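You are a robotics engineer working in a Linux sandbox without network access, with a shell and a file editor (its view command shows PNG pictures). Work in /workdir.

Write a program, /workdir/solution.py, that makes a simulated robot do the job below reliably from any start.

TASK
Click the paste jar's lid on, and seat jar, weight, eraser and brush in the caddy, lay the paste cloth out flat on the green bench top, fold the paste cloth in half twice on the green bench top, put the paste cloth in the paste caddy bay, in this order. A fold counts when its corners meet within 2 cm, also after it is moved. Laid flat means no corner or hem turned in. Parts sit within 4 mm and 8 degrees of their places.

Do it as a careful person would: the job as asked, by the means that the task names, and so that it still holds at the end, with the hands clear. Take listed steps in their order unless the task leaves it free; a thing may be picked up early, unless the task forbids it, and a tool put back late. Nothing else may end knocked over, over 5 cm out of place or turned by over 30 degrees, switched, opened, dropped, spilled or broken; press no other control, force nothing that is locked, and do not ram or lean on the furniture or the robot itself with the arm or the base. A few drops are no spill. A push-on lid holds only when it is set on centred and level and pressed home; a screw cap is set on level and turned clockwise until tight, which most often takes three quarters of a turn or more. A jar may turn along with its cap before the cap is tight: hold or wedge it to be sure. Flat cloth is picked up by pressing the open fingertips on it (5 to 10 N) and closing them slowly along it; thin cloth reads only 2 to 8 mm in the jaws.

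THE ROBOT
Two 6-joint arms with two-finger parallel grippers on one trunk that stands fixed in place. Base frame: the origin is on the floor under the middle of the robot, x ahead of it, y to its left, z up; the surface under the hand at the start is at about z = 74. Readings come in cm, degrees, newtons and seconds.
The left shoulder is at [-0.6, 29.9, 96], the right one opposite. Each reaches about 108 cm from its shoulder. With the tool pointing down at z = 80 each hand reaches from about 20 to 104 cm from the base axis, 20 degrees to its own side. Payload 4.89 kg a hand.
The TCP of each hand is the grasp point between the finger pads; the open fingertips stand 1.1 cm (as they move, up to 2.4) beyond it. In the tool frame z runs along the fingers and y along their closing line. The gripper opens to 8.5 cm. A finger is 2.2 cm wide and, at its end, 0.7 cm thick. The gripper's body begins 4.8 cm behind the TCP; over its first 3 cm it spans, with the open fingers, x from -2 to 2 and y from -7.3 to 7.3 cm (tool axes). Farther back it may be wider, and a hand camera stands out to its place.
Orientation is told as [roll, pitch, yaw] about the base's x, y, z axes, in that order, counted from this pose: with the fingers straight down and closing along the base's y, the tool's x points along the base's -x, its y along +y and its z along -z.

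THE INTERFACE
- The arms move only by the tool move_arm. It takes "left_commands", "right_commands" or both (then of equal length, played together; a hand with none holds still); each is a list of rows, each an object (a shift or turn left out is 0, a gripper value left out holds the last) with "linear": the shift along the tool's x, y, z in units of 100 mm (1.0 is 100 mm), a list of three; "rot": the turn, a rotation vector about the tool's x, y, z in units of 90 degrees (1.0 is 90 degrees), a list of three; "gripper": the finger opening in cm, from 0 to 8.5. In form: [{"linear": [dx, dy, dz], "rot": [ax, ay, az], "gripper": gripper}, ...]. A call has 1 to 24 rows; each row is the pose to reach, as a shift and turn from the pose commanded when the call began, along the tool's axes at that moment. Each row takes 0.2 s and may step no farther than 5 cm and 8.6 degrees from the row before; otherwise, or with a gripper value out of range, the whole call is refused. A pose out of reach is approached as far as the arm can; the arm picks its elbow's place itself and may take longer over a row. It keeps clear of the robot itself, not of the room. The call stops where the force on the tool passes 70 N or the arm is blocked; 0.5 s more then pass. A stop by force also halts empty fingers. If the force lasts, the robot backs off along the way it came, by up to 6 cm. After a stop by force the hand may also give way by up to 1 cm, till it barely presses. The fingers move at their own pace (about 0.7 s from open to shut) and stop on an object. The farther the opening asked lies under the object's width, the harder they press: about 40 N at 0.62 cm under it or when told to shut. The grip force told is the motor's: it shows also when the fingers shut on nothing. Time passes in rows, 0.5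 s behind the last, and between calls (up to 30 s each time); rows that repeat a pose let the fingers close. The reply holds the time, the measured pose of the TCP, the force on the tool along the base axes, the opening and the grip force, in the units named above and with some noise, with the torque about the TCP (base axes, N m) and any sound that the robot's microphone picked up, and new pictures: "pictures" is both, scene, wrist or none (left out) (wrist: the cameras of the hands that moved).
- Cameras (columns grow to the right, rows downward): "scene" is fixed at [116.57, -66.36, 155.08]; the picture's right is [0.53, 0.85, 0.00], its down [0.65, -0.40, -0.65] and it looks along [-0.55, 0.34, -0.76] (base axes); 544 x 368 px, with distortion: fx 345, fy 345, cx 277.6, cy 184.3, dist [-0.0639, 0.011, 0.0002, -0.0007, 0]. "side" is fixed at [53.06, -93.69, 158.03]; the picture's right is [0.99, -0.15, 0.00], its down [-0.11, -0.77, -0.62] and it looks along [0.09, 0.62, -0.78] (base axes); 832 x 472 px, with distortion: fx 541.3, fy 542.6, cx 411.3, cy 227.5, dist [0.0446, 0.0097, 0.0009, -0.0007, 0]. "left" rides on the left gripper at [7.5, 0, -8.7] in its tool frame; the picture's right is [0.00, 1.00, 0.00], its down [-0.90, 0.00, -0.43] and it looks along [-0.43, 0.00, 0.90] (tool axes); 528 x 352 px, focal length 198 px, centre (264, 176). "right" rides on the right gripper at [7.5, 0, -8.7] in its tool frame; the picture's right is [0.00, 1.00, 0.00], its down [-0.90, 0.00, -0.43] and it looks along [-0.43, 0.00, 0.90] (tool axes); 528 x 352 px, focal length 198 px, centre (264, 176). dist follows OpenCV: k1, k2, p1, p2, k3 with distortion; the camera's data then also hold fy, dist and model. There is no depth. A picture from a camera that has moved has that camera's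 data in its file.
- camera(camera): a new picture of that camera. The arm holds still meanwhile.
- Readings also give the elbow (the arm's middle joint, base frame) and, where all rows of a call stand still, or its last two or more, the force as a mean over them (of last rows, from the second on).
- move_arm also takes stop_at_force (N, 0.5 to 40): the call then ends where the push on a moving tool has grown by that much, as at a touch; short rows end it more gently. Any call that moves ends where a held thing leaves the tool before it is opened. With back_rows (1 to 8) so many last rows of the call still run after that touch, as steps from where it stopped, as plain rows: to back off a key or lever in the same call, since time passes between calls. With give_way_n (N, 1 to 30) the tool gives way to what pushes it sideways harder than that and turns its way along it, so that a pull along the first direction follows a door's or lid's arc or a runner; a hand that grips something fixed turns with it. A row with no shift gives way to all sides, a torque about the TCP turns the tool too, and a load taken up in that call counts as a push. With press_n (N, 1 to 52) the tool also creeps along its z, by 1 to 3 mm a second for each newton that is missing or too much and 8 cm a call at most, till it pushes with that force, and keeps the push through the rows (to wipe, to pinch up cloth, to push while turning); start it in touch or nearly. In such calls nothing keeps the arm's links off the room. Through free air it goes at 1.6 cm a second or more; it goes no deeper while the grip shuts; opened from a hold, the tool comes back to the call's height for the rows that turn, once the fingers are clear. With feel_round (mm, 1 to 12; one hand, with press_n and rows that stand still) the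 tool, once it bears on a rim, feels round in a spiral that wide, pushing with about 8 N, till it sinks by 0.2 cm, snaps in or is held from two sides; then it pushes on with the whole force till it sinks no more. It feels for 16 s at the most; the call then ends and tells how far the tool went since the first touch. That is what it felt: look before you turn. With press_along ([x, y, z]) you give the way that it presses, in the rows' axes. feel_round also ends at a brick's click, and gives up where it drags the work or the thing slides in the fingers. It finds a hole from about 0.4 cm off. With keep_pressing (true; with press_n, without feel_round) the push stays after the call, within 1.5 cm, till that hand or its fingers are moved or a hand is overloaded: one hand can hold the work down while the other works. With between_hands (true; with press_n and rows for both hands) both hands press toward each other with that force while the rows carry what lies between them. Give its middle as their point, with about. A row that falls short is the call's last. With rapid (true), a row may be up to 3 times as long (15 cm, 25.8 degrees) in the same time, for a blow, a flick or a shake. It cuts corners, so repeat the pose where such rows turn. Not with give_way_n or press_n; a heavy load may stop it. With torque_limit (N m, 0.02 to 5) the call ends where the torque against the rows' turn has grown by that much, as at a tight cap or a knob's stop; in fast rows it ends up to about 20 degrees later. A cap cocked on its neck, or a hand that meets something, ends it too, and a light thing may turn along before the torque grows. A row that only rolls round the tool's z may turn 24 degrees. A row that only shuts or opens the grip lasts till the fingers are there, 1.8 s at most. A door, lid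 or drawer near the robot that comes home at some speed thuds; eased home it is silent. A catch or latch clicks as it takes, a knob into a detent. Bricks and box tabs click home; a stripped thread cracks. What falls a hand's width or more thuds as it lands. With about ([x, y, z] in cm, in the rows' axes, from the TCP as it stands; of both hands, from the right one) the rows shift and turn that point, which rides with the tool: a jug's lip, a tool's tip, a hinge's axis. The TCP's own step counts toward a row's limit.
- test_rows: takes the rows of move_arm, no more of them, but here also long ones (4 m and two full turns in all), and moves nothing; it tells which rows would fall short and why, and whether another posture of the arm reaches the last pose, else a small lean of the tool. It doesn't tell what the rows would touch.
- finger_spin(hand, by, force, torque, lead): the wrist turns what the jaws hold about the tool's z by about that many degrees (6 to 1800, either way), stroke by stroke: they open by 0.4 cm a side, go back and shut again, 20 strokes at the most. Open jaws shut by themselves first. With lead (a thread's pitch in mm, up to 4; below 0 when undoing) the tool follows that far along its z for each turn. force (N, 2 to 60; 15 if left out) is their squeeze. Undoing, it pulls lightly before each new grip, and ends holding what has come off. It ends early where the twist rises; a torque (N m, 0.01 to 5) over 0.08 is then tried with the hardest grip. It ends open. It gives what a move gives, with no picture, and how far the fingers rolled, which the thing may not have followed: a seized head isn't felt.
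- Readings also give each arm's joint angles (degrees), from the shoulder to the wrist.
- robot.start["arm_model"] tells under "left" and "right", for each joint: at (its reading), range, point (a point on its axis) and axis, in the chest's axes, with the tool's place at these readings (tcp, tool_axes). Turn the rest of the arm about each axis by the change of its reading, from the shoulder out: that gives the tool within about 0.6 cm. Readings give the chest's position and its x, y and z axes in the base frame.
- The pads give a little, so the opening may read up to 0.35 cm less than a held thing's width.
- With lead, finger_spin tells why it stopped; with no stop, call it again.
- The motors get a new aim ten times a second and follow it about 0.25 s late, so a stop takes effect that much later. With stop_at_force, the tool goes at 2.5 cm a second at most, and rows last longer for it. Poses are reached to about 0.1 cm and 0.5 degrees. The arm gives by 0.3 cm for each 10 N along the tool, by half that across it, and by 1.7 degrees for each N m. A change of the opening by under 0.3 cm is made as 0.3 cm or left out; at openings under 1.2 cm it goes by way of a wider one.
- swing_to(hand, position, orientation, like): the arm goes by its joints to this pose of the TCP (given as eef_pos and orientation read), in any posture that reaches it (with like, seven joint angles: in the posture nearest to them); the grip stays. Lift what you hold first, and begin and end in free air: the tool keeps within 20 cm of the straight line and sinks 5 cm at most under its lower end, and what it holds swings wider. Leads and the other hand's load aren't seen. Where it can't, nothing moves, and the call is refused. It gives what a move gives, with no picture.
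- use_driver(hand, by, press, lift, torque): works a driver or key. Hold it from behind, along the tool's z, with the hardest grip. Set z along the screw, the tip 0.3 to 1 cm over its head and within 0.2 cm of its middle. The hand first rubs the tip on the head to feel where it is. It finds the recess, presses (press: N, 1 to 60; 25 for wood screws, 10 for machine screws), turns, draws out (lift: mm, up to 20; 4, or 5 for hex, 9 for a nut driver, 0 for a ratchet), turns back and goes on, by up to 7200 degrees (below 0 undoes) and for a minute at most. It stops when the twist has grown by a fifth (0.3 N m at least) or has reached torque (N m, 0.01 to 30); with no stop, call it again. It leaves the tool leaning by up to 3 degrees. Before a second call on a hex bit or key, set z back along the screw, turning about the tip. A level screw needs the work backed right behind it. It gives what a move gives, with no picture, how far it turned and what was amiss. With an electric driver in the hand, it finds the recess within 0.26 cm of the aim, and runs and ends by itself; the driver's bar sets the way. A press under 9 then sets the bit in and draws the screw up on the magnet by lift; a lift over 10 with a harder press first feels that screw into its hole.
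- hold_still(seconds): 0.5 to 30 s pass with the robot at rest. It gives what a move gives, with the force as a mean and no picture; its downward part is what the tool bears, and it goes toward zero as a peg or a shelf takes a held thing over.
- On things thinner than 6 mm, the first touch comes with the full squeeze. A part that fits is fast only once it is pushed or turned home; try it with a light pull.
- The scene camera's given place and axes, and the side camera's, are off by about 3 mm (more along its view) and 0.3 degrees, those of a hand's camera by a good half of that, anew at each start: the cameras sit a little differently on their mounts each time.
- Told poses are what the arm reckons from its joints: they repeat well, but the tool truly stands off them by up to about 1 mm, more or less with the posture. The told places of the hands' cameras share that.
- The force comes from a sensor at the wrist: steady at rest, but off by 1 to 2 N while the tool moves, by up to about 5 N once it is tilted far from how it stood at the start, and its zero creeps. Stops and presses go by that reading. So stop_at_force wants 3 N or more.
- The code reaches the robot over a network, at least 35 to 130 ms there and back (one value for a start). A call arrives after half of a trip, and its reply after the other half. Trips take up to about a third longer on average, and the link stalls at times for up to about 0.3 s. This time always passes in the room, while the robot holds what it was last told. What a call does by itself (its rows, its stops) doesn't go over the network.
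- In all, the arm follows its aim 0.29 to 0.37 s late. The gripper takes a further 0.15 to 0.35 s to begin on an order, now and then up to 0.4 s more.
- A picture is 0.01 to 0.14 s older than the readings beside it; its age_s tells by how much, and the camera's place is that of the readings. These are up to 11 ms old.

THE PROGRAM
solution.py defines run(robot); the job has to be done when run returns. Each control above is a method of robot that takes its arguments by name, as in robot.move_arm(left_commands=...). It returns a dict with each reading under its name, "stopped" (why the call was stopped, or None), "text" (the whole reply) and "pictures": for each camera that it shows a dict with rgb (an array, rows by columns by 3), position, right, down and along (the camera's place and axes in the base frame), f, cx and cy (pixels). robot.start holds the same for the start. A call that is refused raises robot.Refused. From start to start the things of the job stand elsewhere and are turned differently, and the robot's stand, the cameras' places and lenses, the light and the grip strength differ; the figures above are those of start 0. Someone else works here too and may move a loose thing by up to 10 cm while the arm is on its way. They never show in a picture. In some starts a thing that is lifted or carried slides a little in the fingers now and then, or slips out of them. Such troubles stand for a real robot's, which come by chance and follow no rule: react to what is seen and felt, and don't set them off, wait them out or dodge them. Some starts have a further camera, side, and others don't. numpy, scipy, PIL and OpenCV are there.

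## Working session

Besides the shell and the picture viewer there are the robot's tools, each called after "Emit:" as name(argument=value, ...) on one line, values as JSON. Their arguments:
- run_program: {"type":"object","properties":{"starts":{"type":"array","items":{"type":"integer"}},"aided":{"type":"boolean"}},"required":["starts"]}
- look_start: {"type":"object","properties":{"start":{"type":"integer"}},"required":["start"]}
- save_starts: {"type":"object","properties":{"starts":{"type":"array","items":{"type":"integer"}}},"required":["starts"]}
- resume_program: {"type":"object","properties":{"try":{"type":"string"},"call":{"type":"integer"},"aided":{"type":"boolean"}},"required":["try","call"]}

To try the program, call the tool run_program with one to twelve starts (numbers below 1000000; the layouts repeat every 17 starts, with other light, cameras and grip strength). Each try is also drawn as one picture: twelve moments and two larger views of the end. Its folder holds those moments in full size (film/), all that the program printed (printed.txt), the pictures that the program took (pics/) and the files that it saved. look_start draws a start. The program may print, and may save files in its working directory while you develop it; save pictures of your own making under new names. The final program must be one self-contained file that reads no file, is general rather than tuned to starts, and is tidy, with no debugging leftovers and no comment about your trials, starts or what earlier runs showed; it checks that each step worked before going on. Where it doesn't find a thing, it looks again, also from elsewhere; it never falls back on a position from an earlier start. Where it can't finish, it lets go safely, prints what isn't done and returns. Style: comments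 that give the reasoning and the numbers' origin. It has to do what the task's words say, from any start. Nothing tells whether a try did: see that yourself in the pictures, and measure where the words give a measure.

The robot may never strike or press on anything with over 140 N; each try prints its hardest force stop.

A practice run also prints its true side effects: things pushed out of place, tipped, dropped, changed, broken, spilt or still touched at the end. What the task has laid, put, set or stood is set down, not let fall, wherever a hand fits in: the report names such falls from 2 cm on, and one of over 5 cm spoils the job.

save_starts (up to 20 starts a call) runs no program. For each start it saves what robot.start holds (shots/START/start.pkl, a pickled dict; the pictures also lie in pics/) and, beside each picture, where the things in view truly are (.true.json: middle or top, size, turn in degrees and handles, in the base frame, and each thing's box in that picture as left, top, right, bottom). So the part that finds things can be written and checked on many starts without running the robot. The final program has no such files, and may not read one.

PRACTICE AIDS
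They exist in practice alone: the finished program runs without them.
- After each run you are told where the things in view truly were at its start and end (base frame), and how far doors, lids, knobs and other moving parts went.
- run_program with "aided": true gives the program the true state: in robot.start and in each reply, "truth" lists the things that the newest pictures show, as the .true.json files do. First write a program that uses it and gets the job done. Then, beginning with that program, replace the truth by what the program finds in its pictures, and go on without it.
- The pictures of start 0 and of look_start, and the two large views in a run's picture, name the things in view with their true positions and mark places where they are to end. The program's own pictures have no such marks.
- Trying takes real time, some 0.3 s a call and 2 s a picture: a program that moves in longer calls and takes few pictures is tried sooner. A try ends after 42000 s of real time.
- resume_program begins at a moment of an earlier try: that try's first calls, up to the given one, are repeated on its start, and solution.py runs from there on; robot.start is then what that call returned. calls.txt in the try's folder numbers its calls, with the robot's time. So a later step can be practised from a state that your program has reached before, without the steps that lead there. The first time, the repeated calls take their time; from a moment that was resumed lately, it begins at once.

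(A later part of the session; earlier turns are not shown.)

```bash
    """Finds the caddy and sets the working frame: x runs inward from the bench's front edge, y
    to the left from the bay's middle. Returns the caddy's pose in it."""
    for camera in [c for c in ("scene", "side", "left", "right") if c in rig.robot.start["pictures"]]:
        caddy, share = find_caddy(rig.picture(camera))
        if share > 0.55:
            rig.reframe(caddy, caddy[3])
            x, turn = front_edge([rig.picture(camera)], (-45, -60), (-15, 10))
            rig.reframe([x, 0], turn)
            return np.array([-x, 0, BENCH, -turn])
    raise Trouble("the caddy was not found")


def calibrate_hands(rig, parts):
    """The hands' cameras sit up to 3 mm off, more than the pockets allow. The caddy's known shape
    shows their errors; the edge is then measured again from close by."""
    rig.tag='cal'  #D
    target = parts.seat_of(ERASER)[:3] + [0, 0, 1]
    for hand in dict.fromkeys(["right", parts.hand]):
        rig.park(OTHER[hand])
        shots = [rig.look(hand, target, 21, tool(rig.outward(hand, target) + roll)) for roll in (-70, 0, 70)]
        caddy, share, error = calibrate(shots, CADDY, parts.caddy)
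        rig.err('caddy',caddy,share); log('cam',hand,error.round(2))  #D
        if share > 0.65:
            parts.caddy, rig.camera_errors[hand] = caddy, error
    rig.tag='edge'  #D
    shots = [rig.look(parts.hand, at([6, y], BENCH), 30, tool(0)) for y in (-15, -50)]
    x, turn = front_edge(shots, (-3, -75), (3, 10), FINGER_ROW)
    rig.reframe([x, 0], turn)
    parts.caddy = np.array([*turned(parts.caddy[:2] - [x, 0], -turn), BENCH, parts.caddy[3] - turn])
    rig.frame_err()  #D


def persist(step, tidy, tries=4):
    """Does a step; when it goes wrong, tidies up and starts it afresh."""
    for left in reversed(range(tries)):
        try:
            return step()
        except Trouble as trouble:
            log('TROUBLE',trouble)  #D
            tidy()
            if not left:
                raise


def run(robot):
    rig = Rig(robot)
    rig = Dev(robot)  #D
    to_do = ["click the lid on", "seat the jar", "seat the weight", "seat the eraser", "seat the brush",
             "lay the cloth out, fold it twice and put it in the bay", "put the tray back"]
    try:
        parts, cloth = PartsWork(rig, survey(rig)), ClothWork(rig)
        calibrate_hands(rig, parts)
        persist(parts.close_jar, parts.put_back)
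        to_do.pop(0)
        for part in (JAR, WEIGHT, ERASER, BRUSH):
            persist(lambda: parts.seat(part), parts.put_back)
            to_do.pop(0)
        try:
            persist(lambda: cloth.make_room(parts.caddy), cloth.put_down, 2)
            persist(cloth.fold_and_stow, cloth.put_down)
            persist(cloth.fold_and_stow, cloth.put_down, 0)  #D
            to_do.pop(0)
        finally:
            cloth.return_tray()
            to_do.pop()
        for hand in OTHER:
            rig.park(hand)
    except (Trouble, robot.Refused) as trouble:
        log('ABORT',trouble)  #D
        print(f"Stopped, as {trouble}. Not done: {'; '.join(to_do)}.")
    except Exception:  #D
        import traceback; log(traceback.format_exc())  #D
    rig.finish()  #D
E
sed -i '/fold_and_stow, cloth.put_down, 0)/d' dev/src/f_run.py
cat > dev/src/x_dev.py <<'E'
import glob,os,re,pickle,json,time
np.set_printoptions(legacy='1.25',suppress=True)
LOG=open('log.txt','w')
def log(*a): print(*a,file=LOG,flush=True)
def startno():
    m=re.search(r'start(\d+)',os.getcwd()); return int(m.group(1)) if m else None
NAMES={'lid':'jar lid','jar':'paste jar','weight':'brass weight','eraser':'eraser','brush':'paste brush','caddy':'paste caddy bay','tray':'drip tray'}
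class Dev(Rig):
    """logs only: nothing of the truth reaches the program"""
    def __init__(s,robot):
        super().__init__(robot); s.truth={}; s.n=0; s.tag='v'; s.ncall=0; s.tr(robot.start); s.t0=time.time()
    def tr(s,o):
        for t in o.get('truth') or []: s.truth[t['name']]=t
    def call(s,c,**a):
        o=super().call(c,**a); s.tr(o); s.ncall+=1
        if o.get('stopped') and 'stop_at_force' not in a: log('  STOP',o['time'],o['stopped'][:100])
        for l in o.get('text','').split('\n'):
            if 'short' in l or 'heard' in l: log('  NOTE',o['time'],l[:170])
        return o
    def where(s,n):
        t=s.truth.get(NAMES[n])
        return None if t is None else np.array([*s.local(t.get('centre',t.get('top'))),t['yaw']+90-bearing(s.axes[:,0])])
    def err(s,n,pose,q):
        w=s.where(n)
        log('saw',n,'q%.2f'%q,*([] if w is None else [(pose-w)[:2].round(2),round(wrap(pose[3]-w[3],180),1) if n in('caddy','tray','eraser','brush') else '']))
    def offset(s,n):
        w,c=s.where(n),s.where('caddy'); P={'jar':JAR,'weight':WEIGHT,'eraser':ERASER,'brush':BRUSH}.get(n)
        if w is None or c is None: return ''
        if P is None: return (w-s.where('jar'))[:3].round(1)
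        return '%s z%s tilt%s'%((turned(w[:2]-c[:2],-c[3])-P.seat[:2]).round(2),s.truth[NAMES[n]]['foot_top_z'][0],s.truth[NAMES[n]]['tilt'])
    def frame_err(s):
        t=s.truth.get('green bench top')
        if t: log('frame',(s.local(t['top'])[:2]-[40,-49.1]).round(2),round(wrap(t['yaw']+90-bearing(s.axes[:,0])),2),s.shoulder('left')[:2].round(),s.shoulder('right')[:2].round())
    def corners(s): return s.local(s.truth['paste cloth']['own_corners'])
    def picture(s,c):
        p=dict(super().picture(c)); s.n+=1; q=dict(p); q['truth']=json.loads(json.dumps(s.truth)); q['frame']=(s.origin,bearing(s.axes[:,0])); q['hand']=(c,s.pose(c),s.width(c)) if c in OTHER else None
        if 'paste cloth' in s.truth: q['corners']=s.corners(); q['open']=s.truth['paste cloth']['lies_open']
        pickle.dump(q,open('p%03d_%s.pkl'%(s.n,s.tag),'wb')); return p
    def cam(s,c,tag):
        old,s.tag=s.tag,tag; p=s.picture(c); s.tag=old; return p
    def note(s,tag): s.cam('right',tag); s.cl(tag)
    def st(s,h,tag=''):
        l=s.last; p,R=s.pose(h); y,le=yaw_and_lean(R); log(tag,'t',l['time'],h,p.round(1),round(y),le.round(),'F',l[h+'_contact_force'],'w',l[h+'_grip_width'])
    def cl(s,tag=''):
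        if 'paste cloth' not in s.truth: return log(tag)
        log(tag,'|',str((s.corners()-[0,0,74]).round(1).tolist()).replace(', ',' '),s.truth['paste cloth']['lies_open'],round(s.truth['paste cloth']['top_z']-74,1))
    def report(s,tag):
        if 'paste cloth' not in s.truth: return log(tag)
        C=s.corners(); c=C[:,:2].mean(0); log(tag,'|',round(max(norm(p-q) for p in C for q in C),1),c.round(1),str((C-at(c,74)).round(1).tolist()).replace(', ',' '),s.truth['paste cloth']['lies_open'])
    def finish(s): s.cam('scene','end'); log('END',s.last['time'],'calls',s.ncall,'real',round(time.time()-s.t0))


E
cat > mk.sh <<'E'
#!/bin/bash
# ./mk.sh -> dev build with logging; ./mk.sh final -> clean build
cd /workdir/dev/src
if [ "$1" = final ]; then cat a_geom.py b_rig.py c_view.py c_fit.py d_things.py d_parts.py e_cloth.py f_run.py | grep -v '#D$' > /workdir/solution.py
else cat a_geom.py b_rig.py c_view.py c_fit.py d_things.py d_parts.py e_cloth.py x_dev.py f_run.py "$@" > /workdir/solution.py; fi
cd /workdir; python3 -m py_compile solution.py; python3 -m pyflakes solution.py 2>/dev/null | head
E
./mk.sh; grep -n "def \|^class " solution.py | wc -l; wc -l solution.py; cat dev/kin.py
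```

```text
165
1511 solution.py
"""true link positions of the arms (dev only)"""
import numpy as np
def links(S,hand,p,R):
    """S: base point of the arm; returns named points"""
    sg=1 if hand=='left' else -1; z=R[:,2]; W=p-24.2*z; d=W-S; r=np.hypot(*d[:2])
    h=np.arctan2(d[1],d[0])+sg*np.arcsin(13.4/r); f=np.array([np.cos(h),np.sin(h),0]); n=-sg*np.array([-f[1],f[0],0])
    zz=np.array([f@z,z[2]]); a=np.array([-zz[1],zz[0]])/np.linalg.norm(zz); W2=W-10*(a[0]*f+[0,0,a[1]]); W1=W2-12.7*n
    q=np.array([f@(W1-S),W1[2]-S[2]]); L=min(np.linalg.norm(q),81.69); al=np.arccos((42.5**2+L*L-39.2**2)/(2*42.5*L))+np.arctan2(q[1],q[0])
    E=S+42.5*(np.cos(al)*f+[0,0,np.sin(al)])
    return dict(S=S+13.8*n,Ei=E+13.8*n,E=E+.7*n,W1=W1,W2=W2,W=W,F=p-14.2*z,B=p-4.8*z,T=p,C=p+R@[7.5,0,-8.7],C0=p-8.7*z,L=np.linalg.norm(q))
SEG=dict(upper=('S','Ei'),fore=('E','W1'),w1=('W1','W2'),w2=('W2','W'),w3=('W','F'),body=('F','B'),cam=('C0','C'))
def sd(a,b,c,d):
    t=np.linspace(0,1,21)[:,None]; return np.linalg.norm((a+t*(b-a))[:,None]-(c+t*(d-c))[None],axis=-1).min()
def gaps(A,B): return sorted((sd(A[a],A[b],B[c],B[d]),i,j) for i,(a,b) in SEG.items() for j,(c,d) in SEG.items())
```

```bash
cd /workdir; wc -l dev/src/*.py; cat mk.sh
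```

```text
   61 dev/src/a_geom.py
  242 dev/src/b_rig.py
  142 dev/src/c_fit.py
  112 dev/src/c_view.py
  217 dev/src/d_parts.py
  156 dev/src/d_things.py
  454 dev/src/e_cloth.py
   75 dev/src/f_run.py
   52 dev/src/x_dev.py
 1511 total
#!/bin/bash
# ./mk.sh -> dev build with logging; ./mk.sh final -> clean build
cd /workdir/dev/src
if [ "$1" = final ]; then cat a_geom.py b_rig.py c_view.py c_fit.py d_things.py d_parts.py e_cloth.py f_run.py | grep -v '#D$' > /workdir/solution.py
else cat a_geom.py b_rig.py c_view.py c_fit.py d_things.py d_parts.py e_cloth.py x_dev.py f_run.py "$@" > /workdir/solution.py; fi
cd /workdir; python3 -m py_compile solution.py; python3 -m pyflakes solution.py 2>/dev/null | head
```

```bash
cd /workdir; cat dev/src/a_geom.py dev/src/b_rig.py
```

```text
from dataclasses import dataclass
from typing import Callable

import cv2
import numpy as np
from scipy import ndimage
from scipy.optimize import least_squares
from scipy.spatial.transform import Rotation
from scipy.stats import siegelslopes

# ---------------------------------------------------------------- geometry

DOWN = np.diag([-1.0, 1.0, -1.0])   # tool axes at orientation [0, 0, 0], from the interface


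def wrap(a, period=360):
    return (a + period / 2) % period - period / 2


def bearing(v):
    return float(np.degrees(np.arctan2(v[1], v[0])))


def unit(a):
    return np.array([np.cos(np.radians(a)), np.sin(np.radians(a))])


def norm(v):
    return float(np.linalg.norm(v))


def at(xy, z):
    return np.array([xy[0], xy[1], z], float)


def spin(a):
    return Rotation.from_euler("z", a, degrees=True).as_matrix()


def turned(xy, a):
    return np.asarray(xy, float) @ spin(a)[:2, :2].T


def tool(yaw, lean=(0.0, 0.0)):
    """Tool axes. The jaws close along yaw + 90 and the camera sits at yaw + 180; lean is a
    level vector, in degrees, that tells where the fingers point off the vertical."""
    tip = Rotation.from_rotvec([lean[1], -lean[0], 0.0], degrees=True).as_matrix()
    return tip @ spin(yaw) @ DOWN


def yaw_and_lean(axes):
    z = axes[:, 2]
    off = norm(z[:2])
    lean = z[:2] / max(off, 1e-9) * np.degrees(np.arctan2(off, -z[2]))
    upright = (tool(0, lean) @ DOWN).T @ axes
    return bearing(-upright[:, 0]), lean


def tip_length(opening):
    """How far the fingertips stand beyond the TCP: the jaws swing on links (felt on the bench)."""
    return float(np.interp(opening, [0, 3, 5, 7, 8.5], [2.4, 2.35, 2.15, 1.7, 1.1]))


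# ---------------------------------------------------------------- the arms

OTHER = {"left": "right", "right": "left"}


class Trouble(Exception):
    """A step that could not be done; the message says which."""


class Rig:
    """The robot, commanded by absolute poses (TCP, tool axes) in a frame of the caller's choice."""

    # Lengths from robot.start["arm_model"]: TCP to wrist, the wrist's two offsets, and the
    # 81.7 cm of upper arm plus forearm, less a margin that keeps the elbow from locking.
    HAND, SIDE_OFFSET, WRIST_OFFSET, SPAN = 24.2, 13.4, 10.0, 80.3
    # The caddy stands at the bench's window end, and the window's handles stand out at the
    # height of a wrist. 16 cm left of the bay, a joint 12 cm thick is still 5 cm short of them.
    WINDOW = 16

    def __init__(self, robot):
        self.robot = robot
        self.last = dict(robot.start)
        self.origin, self.axes = np.zeros(3), np.eye(3)
        self.camera_errors = {}
        self.snaps = 0

    def reframe(self, origin, turn):
        """Shifts and turns the frame that all poses and pictures are told in."""
        self.origin, self.axes = self.origin + self.axes @ at(origin, 0), self.axes @ spin(turn)

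    def local(self, point):
        return (np.asarray(point, float) - self.origin) @ self.axes

    def shoulder(self, hand):
        in_chest = np.array(self.robot.start["arm_model"][hand]["point"][0])
        return self.local(self.robot.start["chest position"] + in_chest @ self.robot.start["chest axes"])

    def pose(self, hand):
        turn = Rotation.from_euler("xyz", self.last[hand + "_orientation"], degrees=True)
        return self.local(self.last[hand + "_eef_pos"]), self.axes.T @ turn.as_matrix() @ DOWN

    def width(self, hand):
        return self.last[hand + "_grip_width"]

    def load(self, hand):
        """Force (N) and torque (N cm) on the tool."""
        return np.array([self.last[hand + "_contact_force"], 100 * np.array(self.last[hand + "_torque"])]) @ self.axes

    def call(self, control, **arguments):
        reply = getattr(self.robot, control)(**arguments)
        self.last.update(reply)
        self.snaps += "snap" in reply["text"]
        return reply

    # -- reach

    def heading(self, hand, point, axes=DOWN):
        """Bearing of the arm's plane, which passes the wrist on the outer side."""
        wrist = point - self.HAND * axes[:, 2] - self.shoulder(hand)
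        aside = np.degrees(np.arcsin(min(1.0, self.SIDE_OFFSET / norm(wrist[:2]))))
        return bearing(wrist) + (aside if hand == "left" else -aside)

    def wrist(self, hand, point, axes):
        """The three wrist joints, from the hand toward the forearm."""
        left = at(unit(self.heading(hand, point, axes) + 90), 0)
        link = np.cross(axes[:, 2], left)
        last = point - self.HAND * axes[:, 2]
        middle = last - self.WRIST_OFFSET * link / norm(link)
        return last, middle, middle + self.SIDE_OFFSET * left * (1 if hand == "left" else -1)

    def stretch(self, hand, point, axes):
        """The distance that upper arm and forearm must span for this pose."""
        return norm(self.wrist(hand, point, axes)[2] - self.shoulder(hand))

    def window_excess(self, hand, point, axes):
        return max(0, max(joint[1] for joint in self.wrist(hand, point, axes)) - self.WINDOW)

    def roll(self, hand, point, axes):
        """The last joint's angle; it stops at 175 degrees either way."""
        return wrap(yaw_and_lean(axes)[0] - self.heading(hand, point, axes))

    def nearer(self, place):
        return min(OTHER, key=lambda hand: norm(self.shoulder(hand)[:2] - place[:2]))

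    def gap(self, poses):
        """The least distance between the middle lines of the two hands and wrists."""
        lines = []
        for hand, (point, axes) in poses.items():
            joints = [point + axes @ [4, 0, -8.7], point - 4.8 * axes[:, 2], *self.wrist(hand, point, axes)]
            lines.append(np.concatenate([np.linspace(a, b, 8) for a, b in zip(joints, joints[1:])]))
        return np.linalg.norm(lines[0][:, None] - lines[1], axis=-1).min()

    def outward(self, hand, point):
        return bearing(np.asarray(point)[:2] - self.shoulder(hand)[:2])

    def level_jaws(self, hand, tip, yaw, opening):
        """A pose with the fingertips at tip. It leans for reach only about the closing line, so
        that both tips stay equally low. 1.1 cm is half a finger's width."""
        way = unit(yaw) * np.sign(unit(yaw) @ unit(self.outward(hand, tip)))
        for size in range(0, 46, 2):
            axes = tool(yaw, size * way)
            point = tip - tip_length(opening) * axes[:, 2] + [0, 0, 1.1 * abs(axes[2, 0])]
            if self.stretch(hand, point, axes) < self.SPAN:
                break
        return point, axes

    def reaching(self, hand, target, yaw, lean=(0, 0), offset=(0, 0, 0)):
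        """The pose that brings the point offset of the tool to target. It leans further where
        the arm would run out of reach or come near the window."""
        lean = np.array(lean, float)
        for _ in range(25):
            axes = tool(yaw, lean)
            point = target - axes @ offset
            if self.stretch(hand, point, axes) > self.SPAN:
                lean += 2 * unit(self.outward(hand, target))
            elif self.window_excess(hand, point, axes):
                lean += [0, 2]
        return point, axes

    def facing(self, hand, point, line):
        """Of the two yaws along this line, the one with the camera on the robot's side."""
        ahead = self.heading(hand, at(point, 80))
        return ahead + wrap(line - ahead, 180)

    # -- motion

    def _yaw_change(self, hand, start, end):
        """The way round that doesn't pass the last joint's stop."""
        return self.roll(hand, *end) - self.roll(hand, *start) + wrap(self.heading(hand, *end) - self.heading(hand, *start))

    def _sample(self, paths, step, turn):
        """Cuts the hands' ways into equally many poses, no farther apart than step and turn."""
        now = {hand: self.pose(hand) for hand in paths}
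        poses = {hand: [] for hand in paths}
        for goals in zip(*paths.values()):
            legs, count = {}, 1
            for hand, (point, axes) in zip(paths, goals):
                start = now[hand]
                now[hand] = end = (np.asarray(point, float), start[1] if axes is None else axes)
                (yaw, lean), (_, end_lean) = yaw_and_lean(start[1]), yaw_and_lean(end[1])
                swing = self._yaw_change(hand, start, end)
                legs[hand] = start[0], end[0] - start[0], yaw, swing, lean, end_lean - lean
                need = max(norm(end[0] - start[0]) / step, (abs(swing) + norm(end_lean - lean)) / turn)
                count = max(count, int(np.ceil(need)))
            for hand, (p, shift, yaw, swing, lean, tip) in legs.items():
                poses[hand] += [(p + s * shift, tool(yaw + s * swing, lean + s * tip))
                                for s in np.arange(1, count + 1) / count]
        return poses

    def _rows(self, hand, poses, grip=None):
        here, frame = self.pose(hand)
        return [{"linear": ((point - here) @ frame / 10).tolist(),
                 "rot": (Rotation.from_matrix(frame.T @ axes).as_rotvec(degrees=True) / 90).tolist(),
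                 **({} if grip is None else {"gripper": float(grip)})} for point, axes in poses]

    def can(self, paths):
        """Whether the robot finds these paths within its joints' range and clear of itself."""
        rows = {hand + "_commands": self._rows(hand, poses) for hand, poses in self._sample(paths, 100, 50).items()}
        self.why = self.robot.test_rows(**rows)["text"]  #D
        return "fall short" not in self.robot.test_rows(**rows)["text"]

    def move(self, paths, step=4.5, turn=8.0, grip=None, **options):
        """Moves each hand of paths through its list of (point, axes or None to keep them)."""
        poses = self._sample(paths, step, turn)
        for first in range(0, len(next(iter(poses.values()))), 24):
            for hand in paths:
                options[hand + "_commands"] = self._rows(hand, poses[hand][first:first + 24], grip)
            reply = self.call("move_arm", **options)
            if reply["stopped"]:
                if "stop_at_force" in options:
                    break
                raise Trouble(reply["stopped"].split(";")[0])
            for hand in paths:
                point, axes = poses[hand][first:first + 24][-1]
                if "press_n" not in options and norm(self.pose(hand)[0] - point) > 1.5:
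                    raise Trouble(f"the {hand} hand could not get where it was needed")
        return reply

    def go(self, hand, *path, **options):
        return self.move({hand: path}, **options)

    def shift(self, hand, by, **options):
        return self.go(hand, (self.pose(hand)[0] + by, None), **options)

    def grip(self, hands, opening, **options):
        """Two rows that stand still, so that the fingers arrive."""
        for hand in [hands] if isinstance(hands, str) else hands:
            options[hand + "_commands"] = [{"gripper": float(opening)}] * 2
        return self.call("move_arm", **options)

    def press(self, hand, force, rows=3, **row):
        """Presses straight down, however the tool leans."""
        return self.call("move_arm", **{hand + "_commands": [row] * rows},
                         press_n=force, press_along=(-self.pose(hand)[1][2]).tolist())

    def travel(self, hand, point, axes, clear, **options):
        """Goes up to the height clear, across, and down to the pose."""
        here, now = self.pose(hand)
        path = [self.within_reach(hand, at(here, clear), now)] if here[2] < clear - 0.5 else []
        if point[2] < clear - 0.5:
            path.append(self.within_reach(hand, at(point, clear), axes))
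        return self.go(hand, *path, (point, axes), **options)

    def within_reach(self, hand, point, axes):
        """The pose, drawn toward the shoulder as far as need be."""
        point = np.array(point, float)
        while self.stretch(hand, point, axes) > self.SPAN:
            point[:2] -= 0.5 * unit(self.outward(hand, point))
        return point, axes

    def rise(self, hands, by, **options):
        """Up, and back toward the shoulder where the arm would run out of reach."""
        return self.move({hand: [self.within_reach(hand, self.pose(hand)[0] + [0, 0, by], self.pose(hand)[1])]
                          for hand in ([hands] if isinstance(hands, str) else hands)}, **options)

    def park(self, hand):
        """Drawn back and 26 cm up, 25 degrees to the hand's own side of the work."""
        away = self.outward(hand, (12, -50)) + (25 if hand == "left" else -25)
        point = at(self.shoulder(hand)[:2] + 40 * unit(away), 100)
        if norm(point - self.pose(hand)[0]) > 2:
            self.travel(hand, point, tool(self.heading(hand, point)), 92)

    # -- pictures

    def look(self, hand, target, distance, axes=None, grip=8.5):
        """A picture with the target in the middle of what the fingers leave clear. That is 0.15
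        off the tool's z as seen from the camera, which the interface has at [7.5, 0, -8.7]."""
        yaw, lean = (self.outward(hand, target), (0, 0)) if axes is None else yaw_and_lean(axes)
        point, axes = self.reaching(hand, target, yaw, lean, [7.5 - 0.15 * distance, 0, distance - 8.7])
        self.travel(hand, point, axes, 87, grip=grip)
        return self.picture(hand)

    def picture(self, camera):
        shot = dict(self.call("camera", camera=camera)["pictures"][camera])
        shot["position"] = self.local(shot["position"])
        for axis in ("right", "down", "along"):
            shot[axis] = np.asarray(shot[axis]) @ self.axes
        return remounted(shot, self.camera_errors.get(camera, np.zeros(6)))
```

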